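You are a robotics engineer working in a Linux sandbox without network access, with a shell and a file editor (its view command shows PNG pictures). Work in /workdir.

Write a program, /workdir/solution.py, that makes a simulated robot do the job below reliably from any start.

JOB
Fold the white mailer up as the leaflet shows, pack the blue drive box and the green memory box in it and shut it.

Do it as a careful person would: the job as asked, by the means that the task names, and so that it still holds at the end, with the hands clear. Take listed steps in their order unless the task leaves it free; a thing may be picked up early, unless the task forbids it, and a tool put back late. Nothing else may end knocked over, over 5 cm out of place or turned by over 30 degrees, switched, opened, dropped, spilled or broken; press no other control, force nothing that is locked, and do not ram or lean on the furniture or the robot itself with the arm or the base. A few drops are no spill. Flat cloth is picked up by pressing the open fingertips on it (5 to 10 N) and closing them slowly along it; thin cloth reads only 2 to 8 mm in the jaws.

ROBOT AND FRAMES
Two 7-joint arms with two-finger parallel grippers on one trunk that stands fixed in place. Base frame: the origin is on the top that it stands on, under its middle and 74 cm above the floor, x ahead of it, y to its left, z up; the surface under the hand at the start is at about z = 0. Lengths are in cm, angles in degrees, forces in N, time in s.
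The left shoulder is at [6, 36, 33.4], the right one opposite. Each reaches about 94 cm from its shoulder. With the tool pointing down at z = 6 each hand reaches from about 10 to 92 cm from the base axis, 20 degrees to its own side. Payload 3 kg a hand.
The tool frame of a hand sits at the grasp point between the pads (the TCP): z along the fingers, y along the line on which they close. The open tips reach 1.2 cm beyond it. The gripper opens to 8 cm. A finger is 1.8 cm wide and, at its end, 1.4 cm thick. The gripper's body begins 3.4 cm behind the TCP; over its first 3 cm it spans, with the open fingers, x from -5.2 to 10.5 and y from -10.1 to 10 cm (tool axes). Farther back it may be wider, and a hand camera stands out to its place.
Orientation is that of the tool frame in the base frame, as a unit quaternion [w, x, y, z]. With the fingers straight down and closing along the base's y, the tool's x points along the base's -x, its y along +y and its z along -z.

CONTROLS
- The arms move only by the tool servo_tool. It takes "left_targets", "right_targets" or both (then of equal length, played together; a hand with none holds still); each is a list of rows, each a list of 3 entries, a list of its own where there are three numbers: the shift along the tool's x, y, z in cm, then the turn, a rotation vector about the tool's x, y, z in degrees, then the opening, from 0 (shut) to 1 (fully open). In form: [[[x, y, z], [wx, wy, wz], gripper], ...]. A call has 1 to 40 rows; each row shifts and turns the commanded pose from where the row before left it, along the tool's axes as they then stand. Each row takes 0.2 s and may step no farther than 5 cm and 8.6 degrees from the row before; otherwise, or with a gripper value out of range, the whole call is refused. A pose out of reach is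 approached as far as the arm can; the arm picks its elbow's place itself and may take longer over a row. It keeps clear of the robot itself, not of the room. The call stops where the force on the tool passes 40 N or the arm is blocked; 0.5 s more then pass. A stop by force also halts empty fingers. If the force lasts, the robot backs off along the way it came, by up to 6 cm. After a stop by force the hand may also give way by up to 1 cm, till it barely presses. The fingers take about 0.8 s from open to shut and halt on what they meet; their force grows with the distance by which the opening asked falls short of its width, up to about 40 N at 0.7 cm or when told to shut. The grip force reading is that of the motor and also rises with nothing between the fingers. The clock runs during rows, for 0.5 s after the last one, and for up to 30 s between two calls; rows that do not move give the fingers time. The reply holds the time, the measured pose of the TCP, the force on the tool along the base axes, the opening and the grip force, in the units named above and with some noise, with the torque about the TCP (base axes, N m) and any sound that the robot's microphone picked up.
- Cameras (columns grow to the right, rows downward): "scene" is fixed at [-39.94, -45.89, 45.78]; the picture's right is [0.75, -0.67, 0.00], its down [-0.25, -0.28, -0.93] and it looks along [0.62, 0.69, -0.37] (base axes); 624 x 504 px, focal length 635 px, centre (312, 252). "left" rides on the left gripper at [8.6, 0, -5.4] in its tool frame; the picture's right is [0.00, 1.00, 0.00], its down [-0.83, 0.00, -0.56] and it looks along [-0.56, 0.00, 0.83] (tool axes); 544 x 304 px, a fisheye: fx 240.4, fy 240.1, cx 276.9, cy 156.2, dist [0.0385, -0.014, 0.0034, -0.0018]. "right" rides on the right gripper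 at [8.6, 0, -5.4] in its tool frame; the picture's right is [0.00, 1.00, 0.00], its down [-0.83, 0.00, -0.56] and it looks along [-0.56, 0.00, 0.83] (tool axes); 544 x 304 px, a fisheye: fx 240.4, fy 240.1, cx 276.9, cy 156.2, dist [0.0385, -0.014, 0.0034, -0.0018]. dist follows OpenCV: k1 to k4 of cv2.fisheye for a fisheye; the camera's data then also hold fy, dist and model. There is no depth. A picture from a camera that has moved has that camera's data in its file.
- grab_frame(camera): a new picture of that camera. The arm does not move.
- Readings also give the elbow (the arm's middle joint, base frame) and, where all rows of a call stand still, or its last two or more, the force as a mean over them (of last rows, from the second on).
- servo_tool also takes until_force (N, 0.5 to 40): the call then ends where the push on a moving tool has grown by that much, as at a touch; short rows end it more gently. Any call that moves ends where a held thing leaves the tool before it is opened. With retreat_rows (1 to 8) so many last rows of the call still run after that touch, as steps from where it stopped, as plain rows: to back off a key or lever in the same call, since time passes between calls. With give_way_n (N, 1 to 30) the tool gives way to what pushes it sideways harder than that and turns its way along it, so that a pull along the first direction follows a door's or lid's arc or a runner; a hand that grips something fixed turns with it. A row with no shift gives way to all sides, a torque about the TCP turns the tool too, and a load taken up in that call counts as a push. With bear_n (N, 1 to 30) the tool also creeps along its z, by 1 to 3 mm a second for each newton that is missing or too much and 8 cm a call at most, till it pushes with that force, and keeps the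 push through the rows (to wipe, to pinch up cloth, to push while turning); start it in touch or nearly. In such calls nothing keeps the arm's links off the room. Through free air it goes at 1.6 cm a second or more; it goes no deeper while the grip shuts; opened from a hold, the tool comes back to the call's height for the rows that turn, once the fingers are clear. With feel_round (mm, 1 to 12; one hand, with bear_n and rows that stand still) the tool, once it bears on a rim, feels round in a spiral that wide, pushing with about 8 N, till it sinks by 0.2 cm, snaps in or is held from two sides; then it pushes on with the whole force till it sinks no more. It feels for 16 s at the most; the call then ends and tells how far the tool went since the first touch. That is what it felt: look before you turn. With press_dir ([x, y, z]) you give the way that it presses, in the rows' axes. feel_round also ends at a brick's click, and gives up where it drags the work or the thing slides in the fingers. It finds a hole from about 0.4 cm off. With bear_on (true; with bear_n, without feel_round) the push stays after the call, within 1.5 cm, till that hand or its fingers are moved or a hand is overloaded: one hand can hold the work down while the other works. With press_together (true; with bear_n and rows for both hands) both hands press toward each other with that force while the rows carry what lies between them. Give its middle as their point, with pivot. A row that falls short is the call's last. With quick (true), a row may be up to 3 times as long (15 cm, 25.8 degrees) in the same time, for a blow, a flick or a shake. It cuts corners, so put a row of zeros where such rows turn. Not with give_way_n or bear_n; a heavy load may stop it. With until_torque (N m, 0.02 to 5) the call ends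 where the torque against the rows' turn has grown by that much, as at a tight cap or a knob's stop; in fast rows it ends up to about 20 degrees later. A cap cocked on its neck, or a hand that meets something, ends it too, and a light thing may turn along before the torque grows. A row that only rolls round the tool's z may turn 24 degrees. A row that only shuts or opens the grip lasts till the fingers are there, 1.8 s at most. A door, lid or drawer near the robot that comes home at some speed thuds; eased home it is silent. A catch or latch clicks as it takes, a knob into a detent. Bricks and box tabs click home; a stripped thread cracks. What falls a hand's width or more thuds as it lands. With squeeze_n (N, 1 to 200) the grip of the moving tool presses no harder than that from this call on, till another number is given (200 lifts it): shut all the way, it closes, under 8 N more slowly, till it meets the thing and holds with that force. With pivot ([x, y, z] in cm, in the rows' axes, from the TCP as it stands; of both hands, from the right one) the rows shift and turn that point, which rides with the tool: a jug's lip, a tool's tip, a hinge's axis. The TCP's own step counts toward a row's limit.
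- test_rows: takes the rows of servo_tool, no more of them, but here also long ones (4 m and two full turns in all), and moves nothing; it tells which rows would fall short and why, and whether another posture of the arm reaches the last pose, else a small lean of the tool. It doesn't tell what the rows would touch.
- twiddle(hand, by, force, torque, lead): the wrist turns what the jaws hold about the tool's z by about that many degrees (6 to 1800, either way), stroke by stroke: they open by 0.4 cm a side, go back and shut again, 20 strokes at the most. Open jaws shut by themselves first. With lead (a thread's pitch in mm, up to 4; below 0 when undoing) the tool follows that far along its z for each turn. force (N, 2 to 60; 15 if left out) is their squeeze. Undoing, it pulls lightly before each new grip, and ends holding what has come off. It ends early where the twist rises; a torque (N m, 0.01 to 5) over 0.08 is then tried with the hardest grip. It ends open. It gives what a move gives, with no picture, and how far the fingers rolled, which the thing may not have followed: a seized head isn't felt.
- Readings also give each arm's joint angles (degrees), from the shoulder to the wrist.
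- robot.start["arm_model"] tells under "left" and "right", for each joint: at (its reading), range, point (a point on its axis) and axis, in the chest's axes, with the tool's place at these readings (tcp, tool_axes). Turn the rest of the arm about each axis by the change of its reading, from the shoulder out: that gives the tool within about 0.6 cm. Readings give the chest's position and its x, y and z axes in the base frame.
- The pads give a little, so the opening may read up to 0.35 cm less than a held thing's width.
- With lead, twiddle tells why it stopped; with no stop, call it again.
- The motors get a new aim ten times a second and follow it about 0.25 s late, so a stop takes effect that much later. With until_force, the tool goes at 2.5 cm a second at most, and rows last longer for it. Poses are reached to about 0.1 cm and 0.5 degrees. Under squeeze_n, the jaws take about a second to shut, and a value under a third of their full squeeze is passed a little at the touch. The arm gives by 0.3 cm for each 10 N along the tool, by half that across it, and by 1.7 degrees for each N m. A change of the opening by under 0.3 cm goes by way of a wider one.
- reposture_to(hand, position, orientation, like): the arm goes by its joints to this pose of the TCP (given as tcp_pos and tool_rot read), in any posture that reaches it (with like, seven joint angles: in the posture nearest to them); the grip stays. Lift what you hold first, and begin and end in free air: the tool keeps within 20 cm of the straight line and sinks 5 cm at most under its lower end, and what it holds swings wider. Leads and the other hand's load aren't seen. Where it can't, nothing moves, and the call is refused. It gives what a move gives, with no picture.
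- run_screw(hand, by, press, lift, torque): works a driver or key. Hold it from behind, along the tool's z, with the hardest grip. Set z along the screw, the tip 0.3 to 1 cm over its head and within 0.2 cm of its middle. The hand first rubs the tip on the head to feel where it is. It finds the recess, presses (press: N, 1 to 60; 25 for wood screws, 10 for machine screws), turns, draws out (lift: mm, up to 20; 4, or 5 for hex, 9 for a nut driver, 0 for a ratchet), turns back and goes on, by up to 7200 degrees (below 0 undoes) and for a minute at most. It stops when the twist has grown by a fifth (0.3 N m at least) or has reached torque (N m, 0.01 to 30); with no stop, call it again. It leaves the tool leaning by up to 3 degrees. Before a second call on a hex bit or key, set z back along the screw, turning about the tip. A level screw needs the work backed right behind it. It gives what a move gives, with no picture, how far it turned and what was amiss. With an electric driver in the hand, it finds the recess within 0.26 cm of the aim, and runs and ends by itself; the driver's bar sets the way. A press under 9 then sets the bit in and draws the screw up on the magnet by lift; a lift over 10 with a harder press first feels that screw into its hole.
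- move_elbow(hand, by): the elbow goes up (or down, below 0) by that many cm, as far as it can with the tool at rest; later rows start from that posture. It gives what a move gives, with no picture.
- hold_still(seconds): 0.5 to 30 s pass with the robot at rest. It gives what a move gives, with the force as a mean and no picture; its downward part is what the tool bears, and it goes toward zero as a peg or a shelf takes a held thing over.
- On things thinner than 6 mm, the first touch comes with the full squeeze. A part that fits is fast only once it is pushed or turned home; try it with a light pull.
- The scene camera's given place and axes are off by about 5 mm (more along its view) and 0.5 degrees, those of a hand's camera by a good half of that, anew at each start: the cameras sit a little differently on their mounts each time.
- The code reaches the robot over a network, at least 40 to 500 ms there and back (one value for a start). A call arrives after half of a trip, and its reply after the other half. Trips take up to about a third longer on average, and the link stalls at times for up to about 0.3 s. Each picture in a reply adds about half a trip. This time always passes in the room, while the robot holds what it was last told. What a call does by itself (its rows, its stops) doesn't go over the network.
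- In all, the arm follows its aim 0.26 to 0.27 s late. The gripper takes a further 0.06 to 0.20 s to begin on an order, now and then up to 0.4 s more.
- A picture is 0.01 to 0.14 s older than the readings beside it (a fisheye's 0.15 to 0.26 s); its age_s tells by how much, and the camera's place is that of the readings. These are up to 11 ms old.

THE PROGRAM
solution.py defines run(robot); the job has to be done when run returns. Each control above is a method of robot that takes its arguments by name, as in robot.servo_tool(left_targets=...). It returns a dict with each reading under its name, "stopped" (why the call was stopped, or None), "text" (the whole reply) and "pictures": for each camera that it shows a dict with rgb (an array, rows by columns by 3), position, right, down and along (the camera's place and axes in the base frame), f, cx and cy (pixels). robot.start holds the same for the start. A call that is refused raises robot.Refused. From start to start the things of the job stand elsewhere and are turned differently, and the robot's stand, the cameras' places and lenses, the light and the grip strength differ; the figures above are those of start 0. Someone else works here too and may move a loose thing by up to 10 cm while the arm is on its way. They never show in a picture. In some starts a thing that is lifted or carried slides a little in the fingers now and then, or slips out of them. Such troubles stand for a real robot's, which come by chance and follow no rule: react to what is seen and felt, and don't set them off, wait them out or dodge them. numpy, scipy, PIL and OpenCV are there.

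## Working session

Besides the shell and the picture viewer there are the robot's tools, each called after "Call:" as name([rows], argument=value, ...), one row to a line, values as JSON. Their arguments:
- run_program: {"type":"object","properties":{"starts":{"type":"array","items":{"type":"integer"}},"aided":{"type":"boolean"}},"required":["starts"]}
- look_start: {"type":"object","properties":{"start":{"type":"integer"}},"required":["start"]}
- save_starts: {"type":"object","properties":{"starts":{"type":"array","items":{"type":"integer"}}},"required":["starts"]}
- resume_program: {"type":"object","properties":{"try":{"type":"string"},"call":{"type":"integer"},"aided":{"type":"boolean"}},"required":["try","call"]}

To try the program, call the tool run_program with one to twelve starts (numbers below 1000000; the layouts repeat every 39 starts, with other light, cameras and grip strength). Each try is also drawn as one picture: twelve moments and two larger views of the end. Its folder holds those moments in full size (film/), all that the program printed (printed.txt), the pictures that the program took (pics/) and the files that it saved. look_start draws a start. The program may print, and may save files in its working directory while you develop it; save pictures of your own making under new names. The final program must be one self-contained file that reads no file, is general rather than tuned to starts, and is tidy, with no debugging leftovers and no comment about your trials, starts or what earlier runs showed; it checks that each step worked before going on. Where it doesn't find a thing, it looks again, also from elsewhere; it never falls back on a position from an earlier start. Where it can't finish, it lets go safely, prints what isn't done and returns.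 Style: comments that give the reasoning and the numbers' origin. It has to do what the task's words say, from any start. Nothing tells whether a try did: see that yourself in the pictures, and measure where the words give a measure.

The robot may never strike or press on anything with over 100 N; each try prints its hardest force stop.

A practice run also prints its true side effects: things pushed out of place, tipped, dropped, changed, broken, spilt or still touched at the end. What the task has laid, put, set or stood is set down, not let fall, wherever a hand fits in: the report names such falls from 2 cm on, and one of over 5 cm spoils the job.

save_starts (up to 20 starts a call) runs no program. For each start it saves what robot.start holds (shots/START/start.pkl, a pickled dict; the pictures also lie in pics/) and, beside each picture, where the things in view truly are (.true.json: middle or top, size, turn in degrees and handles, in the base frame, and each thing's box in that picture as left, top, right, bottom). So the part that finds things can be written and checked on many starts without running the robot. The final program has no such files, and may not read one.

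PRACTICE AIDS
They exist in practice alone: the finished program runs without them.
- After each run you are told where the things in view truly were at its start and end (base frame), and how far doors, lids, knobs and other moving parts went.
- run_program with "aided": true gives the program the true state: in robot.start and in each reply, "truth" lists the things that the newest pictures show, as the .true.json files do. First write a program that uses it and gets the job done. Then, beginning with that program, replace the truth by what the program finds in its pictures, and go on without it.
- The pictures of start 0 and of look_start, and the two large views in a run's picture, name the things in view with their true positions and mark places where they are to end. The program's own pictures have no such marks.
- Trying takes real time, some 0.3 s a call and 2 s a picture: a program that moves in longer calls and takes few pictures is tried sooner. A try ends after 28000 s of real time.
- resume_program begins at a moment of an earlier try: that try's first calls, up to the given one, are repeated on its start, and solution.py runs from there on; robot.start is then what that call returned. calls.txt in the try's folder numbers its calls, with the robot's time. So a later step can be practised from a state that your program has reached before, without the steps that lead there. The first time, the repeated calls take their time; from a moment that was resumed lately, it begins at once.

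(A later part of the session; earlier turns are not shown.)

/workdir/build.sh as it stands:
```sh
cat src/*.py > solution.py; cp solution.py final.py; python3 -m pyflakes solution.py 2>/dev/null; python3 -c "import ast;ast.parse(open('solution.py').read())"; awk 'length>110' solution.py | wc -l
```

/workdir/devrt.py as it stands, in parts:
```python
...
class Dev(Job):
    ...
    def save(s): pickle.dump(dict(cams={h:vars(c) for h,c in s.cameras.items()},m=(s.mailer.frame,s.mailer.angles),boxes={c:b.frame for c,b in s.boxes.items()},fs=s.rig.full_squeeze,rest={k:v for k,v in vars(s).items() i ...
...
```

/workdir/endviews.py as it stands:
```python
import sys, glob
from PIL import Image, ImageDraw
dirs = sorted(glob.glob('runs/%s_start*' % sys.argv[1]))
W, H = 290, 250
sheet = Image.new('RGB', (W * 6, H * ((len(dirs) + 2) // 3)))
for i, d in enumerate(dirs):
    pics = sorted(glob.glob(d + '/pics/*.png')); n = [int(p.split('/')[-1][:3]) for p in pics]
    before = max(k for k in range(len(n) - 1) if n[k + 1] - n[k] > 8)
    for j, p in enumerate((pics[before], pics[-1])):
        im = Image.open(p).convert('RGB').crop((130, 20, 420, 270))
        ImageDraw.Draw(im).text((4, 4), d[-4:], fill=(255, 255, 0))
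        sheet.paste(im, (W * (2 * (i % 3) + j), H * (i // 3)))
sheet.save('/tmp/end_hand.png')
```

```bash
cd /workdir && export OMP_NUM_THREADS=1 OPENBLAS_NUM_THREADS=1; sed -i "s/'134','136')/'134','136','139','145','147','150','154')/" ksim.py
(timeout 2100 python3 ksim.py 5000 5099 > /tmp/o1 2>&1 & timeout 2100 python3 ksim.py 5100 5199 > /tmp/o2 2>&1; wait); cat /tmp/o1 /tmp/o2 | wc -l;  cat /tmp/o1 /tmp/o2 | sort -n | grep -E "FAIL|GAP" | cut -c1-300
```

```text
Still running in the background as job /tmp/bash_jobs.1000/722bbca191bf (pid 28412).
```

```bash
cat /tmp/bash_jobs.1000/722bbca191bf/stdout; tail -qn1 /tmp/o1 /tmp/o2 | cut -c1-200
```

```text
80
5024 1022 ok 52s b2.4 [36 26 -90]; stroke1.1; GAP0.2; g2.0 IN; SLIP b; -> [27 28 -162]; b2.3 IN
5131 1036 ok 7s g1.3 [45 -26 -135]; b2.1 [38 40 -45]; MOVED g; -> [39 -20 -129]; g2.0 IN; b1.8 IN; GAP0.8
5032 1112 ok 54s drag b; stroke2.0; [17 12 -169]; b1.4 [36 21 90]; g1.8 [45 -32 180]; MOVED g; -> [39 -27 176]; g2.6 IN; b2.3 IN
5146 1097 ok 61s drag b; stroke2.5; [23 12 -165]; b1.6 [36 21 -90]; g2.2 [33 -19 0]; g2.4 IN; SLIP b; -> [32 24 146]; b2.8 IN
```

```bash
cd /workdir && sh build.sh && diff good3.py solution.py; cp solution.py good4.py; cp -r src src_156
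```

```text
0
1592c1592
<         return np.hypot(x, y), atan2(y, x), z
---
>         return vec(np.hypot(x, y), atan2(y, x), z)
1597,1598c1597,1600
<     arches = (2, 2), (8, 8), (18, 18), (36, 12), (45, 22)  # each rises by the first, cut off at the second
<     for (rise, top), bulge, spin in product(arches, (0, -5, 5, -10), (0, long_way)):
---
>     # An arch rises by its first number and is cut off at the second.  The third is the share of the
>     # way that goes up on the spot, as it must beside the leaflet or the mailer.
>     arches = (2, 2, 0), (8, 8, 0), (18, 18, 0), (36, 12, 0), (36, 12, 0.1), (45, 22, 0), (45, 22, 0.1)
>     for (rise, top, lift), bulge, spin in product(arches, (0, -5, 5, -10), (0, long_way)):
1600,1601c1602,1605
<         for t, (radius, bearing, z) in zip(np.linspace(0, 1, 11), np.linspace(polar(start), polar(end), 11)):
<             pose = rz(spin * t) @ start @ turn(rotation * t)
---
>         for t in np.linspace(0, 1, 11):
>             share = max(t - lift, 0) / (1 - lift)
>             radius, bearing, z = (1 - share) * polar(start) + share * polar(end)
>             pose = rz(spin * share) @ start @ turn(rotation * share)
2083c2087
<                         yield from islice(self.transfer_plans(colour, taking, putting, mailer), 14)
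---
>                         yield from islice(self.transfer_plans(colour, taking, putting, mailer), 20)
2105,2106c2109,2110
<                 points = mailer.points(), self.boxes[colour].points()
<                 self.set_aside(colour, footprint(points[0], 6) | footprint(points[1], 2))
---
>                 dead_ends[footprint(self.boxes[colour].points(), 2)] = True
>                 self.set_aside(colour, dead_ends | footprint(mailer.points(), 6))
2117a2122
>         dead_ends = np.zeros_like(self.zone)  # cells from which no way into the mailer was found
```

Call:
run_program(starts=[1201,1202,1203,1204,1205,1206,1207,1208,1209,1210,1211,1231], aided=false)

```text
start 1201: the program ran to its end; ended at 903 s after 332 calls; force stops 0; side effects: none; picture: runs/156_start1201/film.png
truly, at the start (base frame, cm): white mailer middle [26.5, -0.8, 0.2], turned 92.0 degrees; blue drive box middle [26.0, -40.5, 0.8], turned 26.0 degrees; white mailer inside top [26.1, -0.8, 0.3], turned 92.0 degrees; green memory box middle [12.2, 19.8, 0.8], turned 135.0 degrees; white mailer left front ear middle [35.2, -11.3, 0.2], turned to -0.0 degrees (shut 90.0, open 0.0); white mailer left inner wall middle [27.3, -19.1, 0.2], turned to 0.0 degrees (shut 90.0, open 0.0); white mailer right front ear middle [34.2, 10.4, 0.2], turned to -0.0 degrees (shut 90.0, open 0.0); white mailer left wall top middle [27.2, -15.9, 0.2], turned to 0.0 degrees (shut 90.0, open 0.0); white mailer left outer wall middle [27.0, -12.6, 0.2], turned to -0.0 degrees (shut 90.0, open 0.0); white mailer front wall middle [34.8, -0.4, 0.2], turned to 0.0 degrees (shut 90.0, open 0.0); white mailer left back ear middle [18.8, -12.0, 0.2], turned to 0.0 degrees (shut 90.0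, open 0.0)
truly, at the end (base frame, cm): white mailer left wall top middle [23.3, -17.4, 6.1], turned to 86.3 degrees (shut 90.0, open 0.0); white mailer left front ear middle [26.2, -19.1, 3.2], turned to 89.4 degrees (shut 90.0, open 0.0); white mailer left outer wall middle [23.1, -17.7, 3.1], turned to 89.5 degrees (shut 90.0, open 0.0); white mailer left inner wall middle [23.5, -17.1, 3.2], turned to 92.9 degrees (shut 90.0, open 0.0); white mailer left lid wing middle [23.0, -16.3, 3.7], turned to 88.9 degrees (shut 90.0, open 0.0)
truly, parts that move: white mailer left front ear turns from 90 (shut) to 0 (open) degrees: -0 at the start, -0 to 145.4 on the way, 89.4 at the end; white mailer left inner wall turns from 90 (shut) to 0 (open) degrees: 0 at the start, 0 to 110.4 on the way, 92.9 at the end; white mailer right front ear turns from 90 (shut) to 0 (open) degrees: -0 at the start, -0 to 142.1 on the way, 89.4 at the end; white mailer left wall top turns from 90 (shut) to 0 (open) degrees: 0 at the start, -0.8 to 90.4 on the way, 86.3 at the end; white mailer left outer wall turns from 90 (shut) to 0 (open) degrees: -0 at the start, -0 to 90.3 on the way, 89.5 at the end; white mailer front wall turns from 90 (shut) to 0 (open) degrees: 0 at the start, -0.3 to 86 on the way, 84 at the end; white mailer left back ear turns from 90 (shut) to 0 (open) degrees: 0 at the start, 0 to 142 on the way, 89.4 at the end; white mailer right inner wall turns from 90 (shut) to 0 (open) degrees: 0 at the start, 0 to 107.9 on the way, 90.1 at the end
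Done: find the things
Done: fold the mailer
Done: pack the two boxes
Done: shut the mailer

start 1202: the program ran to its end; ended at 1195 s after 437 calls; force stops 2, the hardest at 40 N; side effects: none; picture: runs/156_start1202/film.png
truly, at the start (base frame, cm): white mailer middle [19.7, 4.5, 0.2], turned 102.0 degrees; blue drive box middle [15.4, -24.5, 0.8], turned 125.0 degrees; white mailer inside top [19.4, 4.4, 0.3], turned 102.0 degrees; green memory box middle [0.0, 22.0, 0.8], turned -47.0 degrees; white mailer left front ear middle [30.0, -4.5, 0.2], turned to -0.0 degrees (shut 90.0, open 0.0); white mailer left inner wall middle [23.5, -13.4, 0.2], turned to 0.0 degrees (shut 90.0, open 0.0); white mailer left wall top middle [22.8, -10.3, 0.2], turned to 0.0 degrees (shut 90.0, open 0.0); white mailer front wall middle [27.9, 6.2, 0.2], turned to 0.0 degrees (shut 90.0, open 0.0); white mailer left outer wall middle [22.1, -7.1, 0.2], turned to -0.0 degrees (shut 90.0, open 0.0)
truly, at the end (base frame, cm): white mailer left wall top middle [23.5, -17.0, 6.1], turned to 84.8 degrees (shut 90.0, open 0.0); white mailer left front ear middle [26.4, -18.7, 3.2], turned to 89.4 degrees (shut 90.0, open 0.0); white mailer left lid wing middle [23.9, -16.3, 3.9], turned to 89.3 degrees (shut 90.0, open 0.0); white mailer left outer wall middle [23.3, -17.3, 3.1], turned to 89.5 degrees (shut 90.0, open 0.0); white mailer left inner wall middle [23.7, -16.7, 3.2], turned to 94.4 degrees (shut 90.0, open 0.0)
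truly, parts that move: white mailer left front ear turns from 90 (shut) to 0 (open) degrees: -0 at the start, -0 to 143.3 on the way, 89.4 at the end; white mailer left inner wall turns from 90 (shut) to 0 (open) degrees: 0 at the start, 0 to 110 on the way, 94.4 at the end; white mailer left wall top turns from 90 (shut) to 0 (open) degrees: 0 at the start, -0.8 to 90.3 on the way, 84.8 at the end; white mailer front wall turns from 90 (shut) to 0 (open) degrees: 0 at the start, -0.1 to 88 on the way, 83.9 at the end; white mailer left outer wall turns from 90 (shut) to 0 (open) degrees: -0 at the start, -0.1 to 90.4 on the way, 89.5 at the end; white mailer right outer wall turns from 90 (shut) to 0 (open) degrees: -0 at the start, -0 to 90.4 on the way, 89.5 at the end; white mailer right wall top turns from 90 (shut) to 0 (open) degrees: 0 at the start, 0 to 98.1 on the way, 88.9 at the end; white mailer right front ear turns from 90 (shut) to 0 (open) degrees: -0 at the start, -0 to 143.1 on the way, 89.4 at the end
Done: find the things
setting the green box aside: the right arm found no free way
Done: fold the mailer
packing the green box: the box is not in the jaws
Done: pack the two boxes
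Done: shut the mailer

start 1203: the program ran to its end; ended at 1039 s after 343 calls; force stops 0; side effects: none; picture: runs/156_start1203/film.png
truly, at the start (base frame, cm): white mailer middle [20.1, 21.7, 0.2], turned 70.0 degrees; blue drive box middle [15.2, -12.5, 0.8], turned -164.0 degrees; white mailer inside top [19.7, 21.8, 0.3], turned 70.0 degrees; green memory box middle [24.4, 50.9, 0.8], turned -91.0 degrees; white mailer front wall middle [27.9, 18.9, 0.2], turned to 0.0 degrees (shut 90.0, open 0.0); white mailer left front ear middle [24.1, 8.7, 0.2], turned to -0.0 degrees (shut 90.0, open 0.0); white mailer right front ear middle [31.5, 29.1, 0.2], turned to -0.0 degrees (shut 90.0, open 0.0)
truly, at the end (base frame, cm): white mailer left wall top middle [23.6, -17.3, 6.1], turned to 84.6 degrees (shut 90.0, open 0.0); white mailer left outer wall middle [23.4, -17.6, 3.1], turned to 89.5 degrees (shut 90.0, open 0.0); white mailer left lid wing middle [24.0, -16.5, 3.8], turned to 93.2 degrees (shut 90.0, open 0.0); white mailer left inner wall middle [23.8, -17.0, 3.2], turned to 94.6 degrees (shut 90.0, open 0.0)
truly, parts that move: white mailer front wall turns from 90 (shut) to 0 (open) degrees: 0 at the start, -0.2 to 87.4 on the way, 83.9 at the end; white mailer left front ear turns from 90 (shut) to 0 (open) degrees: -0 at the start, -0 to 144.7 on the way, 89.4 at the end; white mailer right front ear turns from 90 (shut) to 0 (open) degrees: -0 at the start, -0 to 141.1 on the way, 89.4 at the end; white mailer right inner wall turns from 90 (shut) to 0 (open) degrees: 0 at the start, -0.3 to 107 on the way, 89.9 at the end; white mailer right wall top turns from 90 (shut) to 0 (open) degrees: 0 at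 the start, 0 to 97.8 on the way, 89.4 at the end; white mailer right outer wall turns from 90 (shut) to 0 (open) degrees: -0 at the start, -0 to 90.3 on the way, 89.5 at the end; white mailer right back ear turns from 90 (shut) to 0 (open) degrees: 0 at the start, 0 to 142.6 on the way, 89.5 at the end; white mailer left outer wall turns from 90 (shut) to 0 (open) degrees: -0 at the start, -0.1 to 90.4 on the way, 89.5 at the end
Done: find the things
setting the blue box aside: the box is not in the jaws
Done: fold the mailer
Done: pack the two boxes
Done: shut the mailer

start 1204: the program ran to its end; ended at 1040 s after 344 calls; force stops 0; side effects: none; picture: runs/156_start1204/film.png
truly, at the start (base frame, cm): white mailer middle [33.5, 14.9, 0.2], turned 94.0 degrees; blue drive box middle [19.7, -19.3, 0.8], turned -175.0 degrees; white mailer inside top [33.1, 14.9, 0.3], turned 94.0 degrees; green memory box middle [30.6, 44.5, 0.8], turned 71.0 degrees; white mailer right inner wall middle [32.0, 33.1, 0.2], turned to 0.0 degrees (shut 90.0, open 0.0); white mailer right wall top middle [32.3, 29.9, 0.2], turned to 0.0 degrees (shut 90.0, open 0.0); white mailer right front ear middle [40.8, 26.4, 0.2], turned to -0.0 degrees (shut 90.0, open 0.0); white mailer right outer wall middle [32.5, 26.6, 0.2], turned to -0.0 degrees (shut 90.0, open 0.0); white mailer left front ear middle [42.5, 4.7, 0.2], turned to -0.0 degrees (shut 90.0, open 0.0); white mailer front wall middle [41.8, 15.5, 0.2], turned to 0.0 degrees (shut 90.0, open 0.0); white mailer right back ear middle [24.4, 25.1, 0.2], turned to 0.0 degrees (shut 90.0, open 0.0); white mailer left outer wall middle [34.4, 3.1, 0.2], turned to -0.0 degrees (shut 90.0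, open 0.0); white mailer left wall top middle [34.6, -0.2, 0.2], turned to 0.0 degrees (shut 90.0, open 0.0); white mailer left inner wall middle [34.9, -3.4, 0.2], turned to 0.0 degrees (shut 90.0, open 0.0)
truly, at the end (base frame, cm): white mailer left wall top middle [23.3, -17.1, 6.1], turned to 85.3 degrees (shut 90.0, open 0.0); white mailer left lid wing middle [23.7, -16.4, 3.8], turned to 89.5 degrees (shut 90.0, open 0.0); white mailer left outer wall middle [23.1, -17.4, 3.1], turned to 89.5 degrees (shut 90.0, open 0.0); white mailer left inner wall middle [23.5, -16.8, 3.2], turned to 94.0 degrees (shut 90.0, open 0.0)
truly, parts that move: white mailer right inner wall turns from 90 (shut) to 0 (open) degrees: 0 at the start, 0 to 109.6 on the way, 90 at the end; white mailer right wall top turns from 90 (shut) to 0 (open) degrees: 0 at the start, 0 to 98 on the way, 89.3 at the end; white mailer right front ear turns from 90 (shut) to 0 (open) degrees: -0 at the start, -0 to 143 on the way, 89.4 at the end; white mailer right outer wall turns from 90 (shut) to 0 (open) degrees: -0 at the start, -0 to 90.4 on the way, 89.5 at the end; white mailer left front ear turns from 90 (shut) to 0 (open) degrees: -0 at the start, -0 to 143 on the way, 89.4 at the end; white mailer front wall turns from 90 (shut) to 0 (open) degrees: 0 at the start, 0 to 87.1 on the way, 84 at the end; white mailer right back ear turns from 90 (shut) to 0 (open) degrees: 0 at the start, 0 to 145.9 on the way, 89.5 at the end; white mailer left outer wall turns from 90 (shut) to 0 (open) degrees: -0 at the start, -0 to 90 on the way, 89.5 at the end
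Done: find the things
Done: fold the mailer
packing the green box: stopped in row 12 (left hand): the arm was blocked (forearm on something outside); the commanded pose is now the measured one
packing the blue box: stopped in row 11 (right hand): the held thing left the tool; the commanded pose is now the measured one
Done: pack the two boxes
Done: shut the mailer

start 1205: the program ran to its end; ended at 913 s after 340 calls; force stops 0; side effects: none; picture: runs/156_start1205/film.png
truly, at the start (base frame, cm): white mailer middle [9.6, -17.6, 0.2], turned -77.0 degrees; blue drive box middle [22.2, 11.6, 0.8], turned -131.0 degrees; white mailer inside top [10.0, -17.5, 0.3], turned -77.0 degrees; green memory box middle [27.1, -41.7, 0.8], turned 152.0 degrees; mailer leaflet middle [53.3, -13.8, 13.3], turned -104.0 degrees; white mailer right inner wall middle [13.9, -35.4, 0.2], turned to 0.0 degrees (shut 90.0, open 0.0); white mailer right back ear middle [20.1, -26.3, 0.2], turned to 0.0 degrees (shut 90.0, open 0.0); white mailer right wall top middle [13.1, -32.3, 0.2], turned to 0.0 degrees (shut 90.0, open 0.0); white mailer right lid wing middle [28.1, -23.4, 0.2], turned to 0.0 degrees (shut 90.0, open 0.0); white mailer right outer wall middle [12.4, -29.1, 0.2], turned to -0.0 degrees (shut 90.0, open 0.0); white mailer tuck flap middle [33.3, -12.0, 0.2], turned to -0.0 degrees (shut 90.0, open 0.0); white mailer lid middle [25.7, -13.8, 0.2], turned to -0.0 degrees (shut 90.0, open 0.0)
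truly, at the end (base frame, cm): white mailer left wall top middle [23.6, -17.5, 6.1], turned to 84.9 degrees (shut 90.0, open 0.0); white mailer left lid wing middle [24.0, -16.7, 3.9], turned to 91.6 degrees (shut 90.0, open 0.0); white mailer left outer wall middle [23.4, -17.8, 3.1], turned to 89.5 degrees (shut 90.0, open 0.0); white mailer left inner wall middle [23.8, -17.2, 3.2], turned to 94.4 degrees (shut 90.0, open 0.0)
truly, parts that move: white mailer right inner wall turns from 90 (shut) to 0 (open) degrees: 0 at the start, 0 to 108 on the way, 89.9 at the end; white mailer right back ear turns from 90 (shut) to 0 (open) degrees: 0 at the start, 0 to 143.6 on the way, 89.5 at the end; white mailer right wall top turns from 90 (shut) to 0 (open) degrees: 0 at the start, 0 to 98 on the way, 89.4 at the end; white mailer right lid wing turns from 90 (shut) to 0 (open) degrees: 0 at the start, 0 to 158.6 on the way, 91.1 at the end; white mailer right outer wall turns from 90 (shut) to 0 (open) degrees: -0 at the start, -0 to 90.4 on the way, 89.5 at the end; white mailer tuck flap turns from 90 (shut) to 0 (open) degrees: -0 at the start, -0 to 101.3 on the way, 90.2 at the end; white mailer lid turns from 90 (shut) to 0 (open) degrees: -0 at the start, -1.6 to 88.9 on the way, 88.8 at the end; white mailer left lid wing turns from 90 (shut) to 0 (open) degrees: 0 at the start, -0.8 to 159.6 on the way, 91.6 at the end
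Done: find the things
Done: fold the mailer
Done: pack the two boxes
Done: shut the mailer

start 1206: the program ran to its end; ended at 1013 s after 338 calls; force stops 0; side effects: none; picture: runs/156_start1206/film.png
truly, at the start (base frame, cm): white mailer middle [23.2, -10.6, 0.2], turned 78.0 degrees; blue drive box middle [28.5, -40.4, 0.8], turned -138.0 degrees; white mailer inside top [22.8, -10.5, 0.3], turned 78.0 degrees; green memory box middle [19.2, 21.4, 0.8], turned -157.0 degrees; white mailer left front ear middle [29.0, -22.9, 0.2], turned to -0.0 degrees (shut 90.0, open 0.0); white mailer left inner wall middle [19.5, -28.6, 0.2], turned to 0.0 degrees (shut 90.0, open 0.0); white mailer right front ear middle [33.4, -1.7, 0.2], turned to -0.0 degrees (shut 90.0, open 0.0); white mailer left wall top middle [20.1, -25.4, 0.2], turned to 0.0 degrees (shut 90.0, open 0.0); white mailer left outer wall middle [20.8, -22.2, 0.2], turned to -0.0 degrees (shut 90.0, open 0.0); white mailer front wall middle [31.3, -12.3, 0.2], turned to 0.0 degrees (shut 90.0, open 0.0); white mailer right wall top middle [26.2, 4.1, 0.2], turned to 0.0 degrees (shut 90.0, open 0.0); white mailer right inner wall middle [26.9, 7.3, 0.2], turned to 0.0 degrees (shut 90.0, open 0.0); white mailer right outer wall middle [25.6, 0.9, 0.2], turned to -0.0 degrees (shut 90.0, open 0.0); white mailer left back ear middle [12.9, -19.6, 0.2], turned to 0.0 degrees (shut 90.0, open 0.0)
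truly, at the end (base frame, cm): white mailer left wall top middle [23.7, -17.1, 6.1], turned to 85.5 degrees (shut 90.0, open 0.0); white mailer left lid wing middle [24.1, -16.4, 3.9], turned to 89.1 degrees (shut 90.0, open 0.0); white mailer left outer wall middle [23.6, -17.4, 3.1], turned to 89.5 degrees (shut 90.0, open 0.0); white mailer left inner wall middle [23.9, -16.8, 3.2], turned to 93.8 degrees (shut 90.0, open 0.0)
truly, parts that move: white mailer left front ear turns from 90 (shut) to 0 (open) degrees: -0 at the start, -0 to 142.4 on the way, 89.4 at the end; white mailer left inner wall turns from 90 (shut) to 0 (open) degrees: 0 at the start, 0 to 111.1 on the way, 93.8 at the end; white mailer right front ear turns from 90 (shut) to 0 (open) degrees: -0 at the start, -0 to 144.5 on the way, 89.4 at the end; white mailer left wall top turns from 90 (shut) to 0 (open) degrees: 0 at the start, -0.7 to 90.6 on the way, 85.5 at the end; white mailer left outer wall turns from 90 (shut) to 0 (open) degrees: -0 at the start, -0 to 90.4 on the way, 89.5 at the end; white mailer front wall turns from 90 (shut) to 0 (open) degrees: 0 at the start, 0 to 86.8 on the way, 84 at the end; white mailer right wall top turns from 90 (shut) to 0 (open) degrees: 0 at the start, 0 to 98.1 on the way, 89.7 at the end; white mailer right inner wall turns from 90 (shut) to 0 (open) degrees: 0 at the start, -1 to 109.2 on the way, 89.6 at the end
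Done: find the things
Done: fold the mailer
Done: pack the two boxes
Done: shut the mailer

start 1207: the program ran to its end; ended at 1029 s after 362 calls; force stops 5, the hardest at 43 N; side effects: none; picture: runs/156_start1207/film.png
truly, at the start (base frame, cm): white mailer middle [21.1, 6.5, 0.2], turned 111.0 degrees; blue drive box middle [28.4, -33.5, 0.8], turned -17.0 degrees; white mailer inside top [20.7, 6.3, 0.3], turned 111.0 degrees; green memory box middle [28.4, 27.3, 0.8], turned -2.0 degrees; white mailer right front ear middle [24.9, 19.5, 0.2], turned to -0.0 degrees (shut 90.0, open 0.0); white mailer left front ear middle [32.6, -0.8, 0.2], turned to -0.0 degrees (shut 90.0, open 0.0); white mailer front wall middle [28.8, 9.4, 0.2], turned to 0.0 degrees (shut 90.0, open 0.0); white mailer left inner wall middle [27.5, -10.7, 0.2], turned to 0.0 degrees (shut 90.0, open 0.0); white mailer left wall top middle [26.4, -7.6, 0.2], turned to 0.0 degrees (shut 90.0, open 0.0); white mailer left outer wall middle [25.2, -4.6, 0.2], turned to -0.0 degrees (shut 90.0, open 0.0)
truly, at the end (base frame, cm): white mailer left wall top middle [23.4, -17.2, 6.1], turned to 83.9 degrees (shut 90.0, open 0.0); white mailer left outer wall middle [23.3, -17.5, 3.1], turned to 89.6 degrees (shut 90.0, open 0.0); white mailer left lid wing middle [23.9, -16.4, 3.9], turned to 93.3 degrees (shut 90.0, open 0.0); white mailer left inner wall middle [23.6, -16.9, 3.2], turned to 95.4 degrees (shut 90.0, open 0.0)
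truly, parts that move: white mailer right front ear turns from 90 (shut) to 0 (open) degrees: -0 at the start, -0 to 141.6 on the way, 89.4 at the end; white mailer left front ear turns from 90 (shut) to 0 (open) degrees: -0 at the start, -0 to 145.1 on the way, 89.4 at the end; white mailer front wall turns from 90 (shut) to 0 (open) degrees: 0 at the start, -0.2 to 87.5 on the way, 83.9 at the end; white mailer left inner wall turns from 90 (shut) to 0 (open) degrees: 0 at the start, 0 to 111.3 on the way, 95.4 at the end; white mailer left wall top turns from 90 (shut) to 0 (open) degrees: 0 at the start, -0.5 to 90.1 on the way, 83.9 at the end; white mailer left outer wall turns from 90 (shut) to 0 (open) degrees: -0 at the start, -0 to 90.4 on the way, 89.6 at the end; white mailer right inner wall turns from 90 (shut) to 0 (open) degrees: 0 at the start, 0 to 109.8 on the way, 90.4 at the end; white mailer right outer wall turns from 90 (shut) to 0 (open) degrees: -0 at the start, -0 to 90.5 on the way, 89.5 at the end
Done: find the things
setting the green box aside: the box has been moved
moving the mailer: stopped in row 8 (left hand): the force on the tool passed its limit at 43 N (the readings are from after the stop); the commanded pose is now the measured one
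Done: fold the mailer
Done: pack the two boxes
Done: shut the mailer

start 1208: the program ran to its end; ended at 1026 s after 375 calls; force stops 0; side effects: none; picture: runs/156_start1208/film.png
truly, at the start (base frame, cm): white mailer middle [12.8, 14.6, 0.2], turned -78.0 degrees; blue drive box middle [31.8, 48.7, 0.8], turned 89.0 degrees; white mailer inside top [13.2, 14.7, 0.3], turned -78.0 degrees; green memory box middle [12.5, -17.7, 0.8], turned 125.0 degrees; mailer leaflet middle [50.0, 16.8, 13.3], turned -88.0 degrees; white mailer tuck flap middle [36.6, 19.7, 0.2], turned to -0.0 degrees (shut 90.0, open 0.0); white mailer right lid wing middle [31.1, 8.5, 0.2], turned to 0.0 degrees (shut 90.0, open 0.0); white mailer lid middle [29.0, 18.1, 0.2], turned to -0.0 degrees (shut 90.0, open 0.0); white mailer right back ear middle [23.1, 5.7, 0.2], turned to 0.0 degrees (shut 90.0, open 0.0); white mailer left lid wing middle [26.9, 27.7, 0.2], turned to 0.0 degrees (shut 90.0, open 0.0); white mailer back wall middle [21.0, 16.4, 0.2], turned to -0.0 degrees (shut 90.0, open 0.0)
truly, at the end (base frame, cm): white mailer left wall top middle [26.2, -18.1, 6.1], turned to 89.0 degrees (shut 90.0, open 0.0); white mailer left outer wall middle [26.3, -18.4, 3.1], turned to 89.5 degrees (shut 90.0, open 0.0); white mailer left lid wing middle [26.0, -17.1, 3.9], turned to 94.4 degrees (shut 90.0, open 0.0); white mailer left inner wall middle [26.2, -17.7, 3.2], turned to 90.3 degrees (shut 90.0, open 0.0); mailer leaflet middle [50.0, 16.8, 13.3], turned -88.0 degrees
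truly, parts that move: white mailer tuck flap turns from 90 (shut) to 0 (open) degrees: -0 at the start, -0 to 101.3 on the way, 89.9 at the end; white mailer right lid wing turns from 90 (shut) to 0 (open) degrees: 0 at the start, 0 to 164.4 on the way, 94.3 at the end; white mailer lid turns from 90 (shut) to 0 (open) degrees: -0 at the start, -1.4 to 89.2 on the way, 89.2 at the end; white mailer right back ear turns from 90 (shut) to 0 (open) degrees: 0 at the start, 0 to 142.9 on the way, 89.5 at the end; white mailer left lid wing turns from 90 (shut) to 0 (open) degrees: 0 at the start, -1 to 164.3 on the way, 94.4 at the end; white mailer back wall turns from 90 (shut) to 0 (open) degrees: -0 at the start, -0 to 91.3 on the way, 91.3 at the end; white mailer left back ear turns from 90 (shut) to 0 (open) degrees: 0 at the start, 0 to 142.4 on the way, 89.5 at the end; white mailer left inner wall turns from 90 (shut) to 0 (open) degrees: 0 at the start, 0 to 109.6 on the way, 90.3 at the end
Done: find the things
Done: fold the mailer
Done: pack the two boxes
Done: shut the mailer

start 1209: the program ran to its end; ended at 1000 s after 364 calls; force stops 0; side effects: none; picture: runs/156_start1209/film.png
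truly, at the start (base frame, cm): white mailer middle [13.5, 19.3, 0.2], turned -109.0 degrees; blue drive box middle [24.1, 49.5, 0.8], turned 151.0 degrees; white mailer inside top [13.9, 19.2, 0.3], turned -109.0 degrees; green memory box middle [25.5, -16.9, 0.8], turned 48.0 degrees; mailer leaflet middle [51.2, 16.1, 13.3], turned -82.0 degrees; white mailer tuck flap middle [36.5, 11.5, 0.2], turned to -0.0 degrees (shut 90.0, open 0.0); white mailer lid middle [29.1, 14.0, 0.2], turned to -0.0 degrees (shut 90.0, open 0.0); insulating tape middle [66.0, -21.0, 1.0], turned -90.0 degrees; white mailer left lid wing middle [32.4, 23.3, 0.2], turned to 0.0 degrees (shut 90.0, open 0.0); white mailer right lid wing middle [26.0, 4.6, 0.2], turned to 0.0 degrees (shut 90.0, open 0.0)
truly, at the end (base frame, cm): white mailer left wall top middle [26.2, -18.3, 6.1], turned to 88.6 degrees (shut 90.0, open 0.0); white mailer left outer wall middle [26.3, -18.6, 3.1], turned to 89.5 degrees (shut 90.0, open 0.0); white mailer left lid wing middle [26.1, -17.6, 3.9], turned to 88.8 degrees (shut 90.0, open 0.0); white mailer left inner wall middle [26.1, -17.9, 3.2], turned to 90.8 degrees (shut 90.0, open 0.0); mailer leaflet middle [51.2, 16.1, 13.3], turned -82.0 degrees
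truly, parts that move: white mailer tuck flap turns from 90 (shut) to 0 (open) degrees: -0 at the start, -0.2 to 100.6 on the way, 90.1 at the end; white mailer lid turns from 90 (shut) to 0 (open) degrees: -0 at the start, -2.1 to 88.9 on the way, 88.9 at the end; white mailer left lid wing turns from 90 (shut) to 0 (open) degrees: 0 at the start, -0.8 to 152.4 on the way, 88.8 at the end; white mailer right lid wing turns from 90 (shut) to 0 (open) degrees: 0 at the start, 0 to 153.4 on the way, 88.9 at the end; white mailer left inner wall turns from 90 (shut) to 0 (open) degrees: 0 at the start, 0 to 111 on the way, 90.8 at the end; white mailer left wall top turns from 90 (shut) to 0 (open) degrees: 0 at the start, -0.6 to 90.3 on the way, 88.6 at the end; white mailer left back ear turns from 90 (shut) to 0 (open) degrees: 0 at the start, 0 to 144.9 on the way, 89.5 at the end; white mailer left outer wall turns from 90 (shut) to 0 (open) degrees: -0 at the start, -0.1 to 90.1 on the way, 89.5 at the end
Done: find the things
Done: fold the mailer
Done: pack the two boxes
Done: shut the mailer

start 1210: the program ran to its end; ended at 1007 s after 310 calls; force stops 0; side effects: none; picture: runs/156_start1210/film.png
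truly, at the start (base frame, cm): white mailer middle [28.5, -1.3, 0.2], turned 86.0 degrees; blue drive box middle [25.2, -33.9, 0.8], turned 27.0 degrees; white mailer inside top [28.1, -1.3, 0.3], turned 86.0 degrees; green memory box middle [11.7, 19.9, 0.8], turned 70.0 degrees; white mailer left front ear middle [36.0, -12.7, 0.2], turned to -0.0 degrees (shut 90.0, open 0.0); white mailer left inner wall middle [27.2, -19.6, 0.2], turned to 0.0 degrees (shut 90.0, open 0.0); white mailer left wall top middle [27.5, -16.4, 0.2], turned to 0.0 degrees (shut 90.0, open 0.0); white mailer left outer wall middle [27.7, -13.1, 0.2], turned to -0.0 degrees (shut 90.0, open 0.0); white mailer right front ear middle [37.5, 8.9, 0.2], turned to -0.0 degrees (shut 90.0, open 0.0); white mailer front wall middle [36.8, -1.9, 0.2], turned to 0.0 degrees (shut 90.0, open 0.0); white mailer left back ear middle [19.6, -11.6, 0.2], turned to 0.0 degrees (shut 90.0, open 0.0); white mailer right inner wall middle [29.8, 16.9, 0.2], turned to 0.0 degrees (shut 90.0, open 0.0); white mailer right wall top middle [29.6, 13.7, 0.2], turned to 0.0 degrees (shut 90.0, open 0.0); white mailer right outer wall middle [29.4, 10.4, 0.2], turned to -0.0 degrees (shut 90.0, open 0.0); white mailer back wall middle [20.2, -0.7, 0.2], turned to -0.0 degrees (shut 90.0, open 0.0)
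truly, at the end (base frame, cm): white mailer middle [27.9, -9.8, 0.2], turned 59.0 degrees; white mailer left wall top middle [23.5, -17.1, 6.1], turned to 85.4 degrees (shut 90.0, open 0.0); white mailer left outer wall middle [23.3, -17.4, 3.1], turned to 89.5 degrees (shut 90.0, open 0.0); white mailer left lid wing middle [24.0, -16.3, 3.8], turned to 94.0 degrees (shut 90.0, open 0.0); white mailer left inner wall middle [23.7, -16.8, 3.2], turned to 93.9 degrees (shut 90.0, open 0.0)
truly, parts that move: white mailer left front ear turns from 90 (shut) to 0 (open) degrees: -0 at the start, -0 to 142.8 on the way, 89.4 at the end; white mailer left inner wall turns from 90 (shut) to 0 (open) degrees: 0 at the start, -1.5 to 110.3 on the way, 93.9 at the end; white mailer left wall top turns from 90 (shut) to 0 (open) degrees: 0 at the start, -0.7 to 90.9 on the way, 85.4 at the end; white mailer left outer wall turns from 90 (shut) to 0 (open) degrees: -0 at the start, -0 to 90.4 on the way, 89.5 at the end; white mailer right front ear turns from 90 (shut) to 0 (open) degrees: -0 at the start, -0 to 143 on the way, 89.4 at the end; white mailer front wall turns from 90 (shut) to 0 (open) degrees: 0 at the start, -0.2 to 88.1 on the way, 84 at the end; white mailer left back ear turns from 90 (shut) to 0 (open) degrees: 0 at the start, 0 to 145.2 on the way, 89.5 at the end; white mailer right inner wall turns from 90 (shut) to 0 (open) degrees: 0 at the start, 0 to 101.5 on the way, 89.7 at the end
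Done: find the things
Done: fold the mailer
Done: pack the two boxes
Done: shut the mailer

start 1211: the program ran to its end; ended at 1041 s after 395 calls; force stops 0; side effects: none; picture: runs/156_start1211/film.png
truly, at the start (base frame, cm): white mailer middle [8.0, 16.6, 0.2], turned -52.0 degrees; blue drive box middle [24.2, 47.7, 0.8], turned 112.0 degrees; white mailer inside top [8.3, 16.8, 0.3], turned -52.0 degrees; green memory box middle [16.5, -11.6, 0.8], turned 101.0 degrees; mailer leaflet middle [45.6, 26.5, 13.3], turned -76.0 degrees; white mailer tuck flap middle [27.3, 31.5, 0.2], turned to -0.0 degrees (shut 90.0, open 0.0); white mailer right lid wing middle [27.2, 19.0, 0.2], turned to 0.0 degrees (shut 90.0, open 0.0); white mailer left lid wing middle [15.1, 34.5, 0.2], turned to 0.0 degrees (shut 90.0, open 0.0); white mailer lid middle [21.1, 26.7, 0.2], turned to -0.0 degrees (shut 90.0, open 0.0); white mailer right back ear middle [21.2, 13.0, 0.2], turned to 0.0 degrees (shut 90.0, open 0.0); insulating tape middle [61.0, -16.0, 1.0], turned -90.0 degrees; white mailer right inner wall middle [19.2, 2.1, 0.2], turned to 0.0 degrees (shut 90.0, open 0.0); white mailer right wall top middle [17.3, 4.7, 0.2], turned to 0.0 degrees (shut 90.0, open 0.0); white mailer right outer wall middle [15.2, 7.3, 0.2], turned to -0.0 degrees (shut 90.0, open 0.0); white mailer left back ear middle [7.8, 30.2, 0.2], turned to 0.0 degrees (shut 90.0, open 0.0); white mailer back wall middle [14.6, 21.7, 0.2], turned to -0.0 degrees (shut 90.0, open 0.0)
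truly, at the end (base frame, cm): mailer leaflet middle [45.6, 26.5, 13.3], turned -76.0 degrees; white mailer left wall top middle [26.1, -18.2, 6.1], turned to 89.9 degrees (shut 90.0, open 0.0); white mailer left outer wall middle [26.2, -18.5, 3.1], turned to 89.5 degrees (shut 90.0, open 0.0); white mailer left lid wing middle [25.9, -17.2, 3.9], turned to 94.2 degrees (shut 90.0, open 0.0); white mailer left inner wall middle [26.1, -17.8, 3.2], turned to 89.4 degrees (shut 90.0, open 0.0); mug middle [58.0, -30.0, 4.8], turned -50.0 degrees
truly, parts that move: white mailer tuck flap turns from 90 (shut) to 0 (open) degrees: -0 at the start, -0.1 to 101.4 on the way, 90.1 at the end; white mailer right lid wing turns from 90 (shut) to 0 (open) degrees: 0 at the start, 0 to 160.4 on the way, 92.2 at the end; white mailer left lid wing turns from 90 (shut) to 0 (open) degrees: 0 at the start, -1.2 to 164.2 on the way, 94.2 at the end; white mailer lid turns from 90 (shut) to 0 (open) degrees: -0 at the start, -2.6 to 89 on the way, 89 at the end; white mailer right back ear turns from 90 (shut) to 0 (open) degrees: 0 at the start, 0 to 144.5 on the way, 89.5 at the end; white mailer right inner wall turns from 90 (shut) to 0 (open) degrees: 0 at the start, 0 to 107.8 on the way, 90.6 at the end; white mailer right wall top turns from 90 (shut) to 0 (open) degrees: 0 at the start, 0 to 98.2 on the way, 88.7 at the end; white mailer right outer wall turns from 90 (shut) to 0 (open) degrees: -0 at the start, -0 to 90.4 on the way, 89.5 at the end
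Done: find the things
Done: fold the mailer
Done: pack the two boxes
Done: shut the mailer

start 1231: the program ran to its end; ended at 1021 s after 383 calls; force stops 0; side effects: none; picture: runs/156_start1231/film.png
truly, at the start (base frame, cm): white mailer middle [13.0, 11.4, 0.2], turned -82.0 degrees; blue drive box middle [25.4, 35.8, 0.8], turned -45.0 degrees; white mailer inside top [13.4, 11.4, 0.3], turned -82.0 degrees; green memory box middle [3.5, -16.1, 0.8], turned 77.0 degrees; mailer leaflet middle [53.3, 15.2, 13.3], turned -72.0 degrees; white mailer tuck flap middle [37.2, 14.6, 0.2], turned to -0.0 degrees (shut 90.0, open 0.0); white mailer right lid wing middle [30.8, 3.8, 0.2], turned to 0.0 degrees (shut 90.0, open 0.0); white mailer lid middle [29.4, 13.5, 0.2], turned to -0.0 degrees (shut 90.0, open 0.0); white mailer right back ear middle [22.6, 1.7, 0.2], turned to 0.0 degrees (shut 90.0, open 0.0); insulating tape middle [66.0, -21.0, 1.0], turned -90.0 degrees; white mailer left lid wing middle [28.2, 23.3, 0.2], turned to 0.0 degrees (shut 90.0, open 0.0); white mailer back wall middle [21.3, 12.5, 0.2], turned to -0.0 degrees (shut 90.0, open 0.0)
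truly, at the end (base frame, cm): white mailer left wall top middle [26.3, -18.3, 6.1], turned to 89.3 degrees (shut 90.0, open 0.0); white mailer left outer wall middle [26.4, -18.6, 3.1], turned to 89.5 degrees (shut 90.0, open 0.0); white mailer left lid wing middle [26.1, -17.4, 3.9], turned to 90.8 degrees (shut 90.0, open 0.0); white mailer left inner wall middle [26.2, -17.9, 3.2], turned to 90.0 degrees (shut 90.0, open 0.0)
truly, parts that move: white mailer tuck flap turns from 90 (shut) to 0 (open) degrees: -0 at the start, -0 to 101 on the way, 90.3 at the end; white mailer right lid wing turns from 90 (shut) to 0 (open) degrees: 0 at the start, 0 to 161.7 on the way, 92.8 at the end; white mailer lid turns from 90 (shut) to 0 (open) degrees: -0 at the start, -1.5 to 88.7 on the way, 88.7 at the end; white mailer right back ear turns from 90 (shut) to 0 (open) degrees: 0 at the start, 0 to 144.2 on the way, 89.5 at the end; white mailer left lid wing turns from 90 (shut) to 0 (open) degrees: 0 at the start, 0 to 158.2 on the way, 90.8 at the end; white mailer back wall turns from 90 (shut) to 0 (open) degrees: -0 at the start, -0 to 91.3 on the way, 91.2 at the end; white mailer left back ear turns from 90 (shut) to 0 (open) degrees: 0 at the start, 0 to 143.7 on the way, 89.5 at the end; white mailer left inner wall turns from 90 (shut) to 0 (open) degrees: 0 at the start, 0 to 109.7 on the way, 90 at the end
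Done: find the things
setting the green box aside: the box is not in the jaws
Done: fold the mailer
Done: pack the two boxes
Done: shut the mailer
```

```bash
cd /workdir && python3 endviews.py 156
```

```text
(no output)
```

View /tmp/end_hand.png

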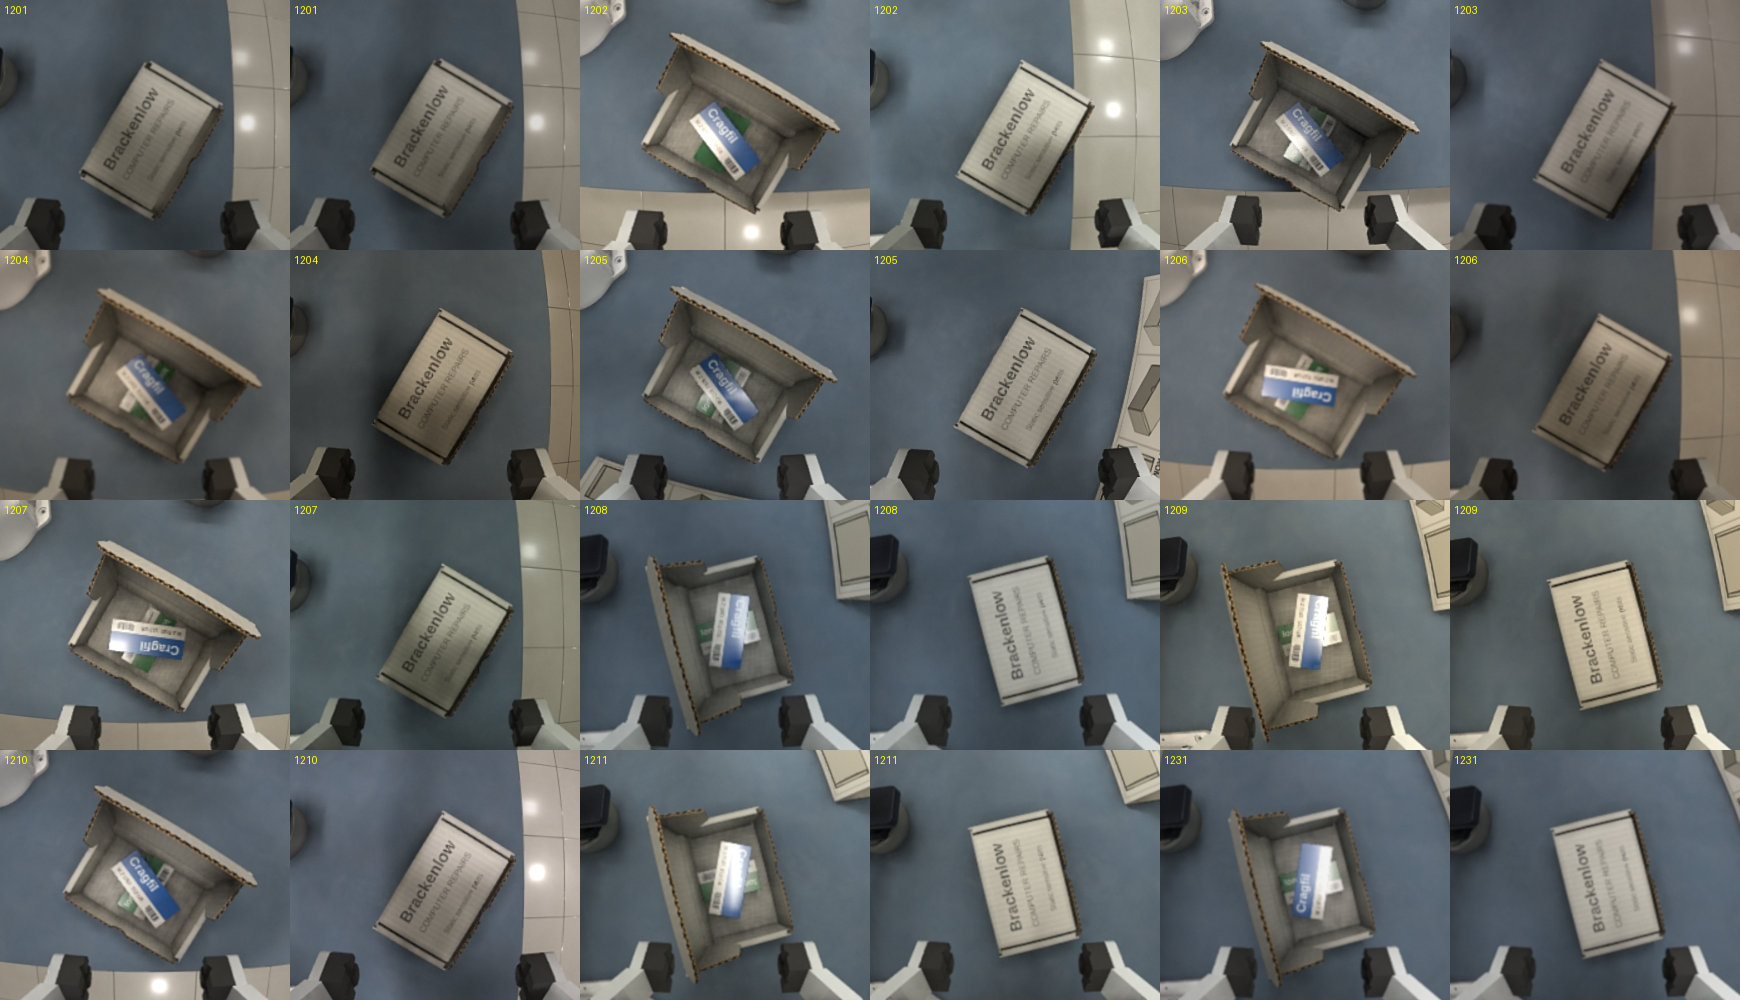

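```bash
cd /workdir && ls runs/156_start1201/film runs/156_start1204; ls runs/156_start1201/pics | grep png | tail -8; python3 - <<'E'
from PIL import Image
import glob
p=sorted(glob.glob('runs/156_start1201/pics/*.png'))[-6:]
f=Image.open('runs/156_start1201/film.png').convert('RGB')
s=Image.new('RGB',(1280,900))
for i,k in enumerate((1,4,5)): s.paste(Image.open(p[k]).convert('RGB').crop((170,30,383,280)).resize((426,500),Image.LANCZOS),(426*i,0))
s.paste(f.crop((0,600,1280,1000)),(0,500));s.save('/tmp/a.png')
E
grep -v -E "s (servo_tool|reposture_to|grab_frame|hold_still)$" runs/156_start1204/calls.txt runs/156_start1207/calls.txt | head -20
```

```text
runs/156_start1201/film:
00_0s.png
01_35s.png
02_82s.png
03_131s.png
04_174s.png
05_216s.png
06_271s.png
07_342s.png
08_431s.png
09_602s.png
10_746s.png
11_903s.png

runs/156_start1204:
calls.txt
film
film.png
pics
printed.txt
solution.py
306_right.png
314_left.png
328_left.png
340_right.png
358_left.png
360_left.png
376_left.png
378_left.png
```

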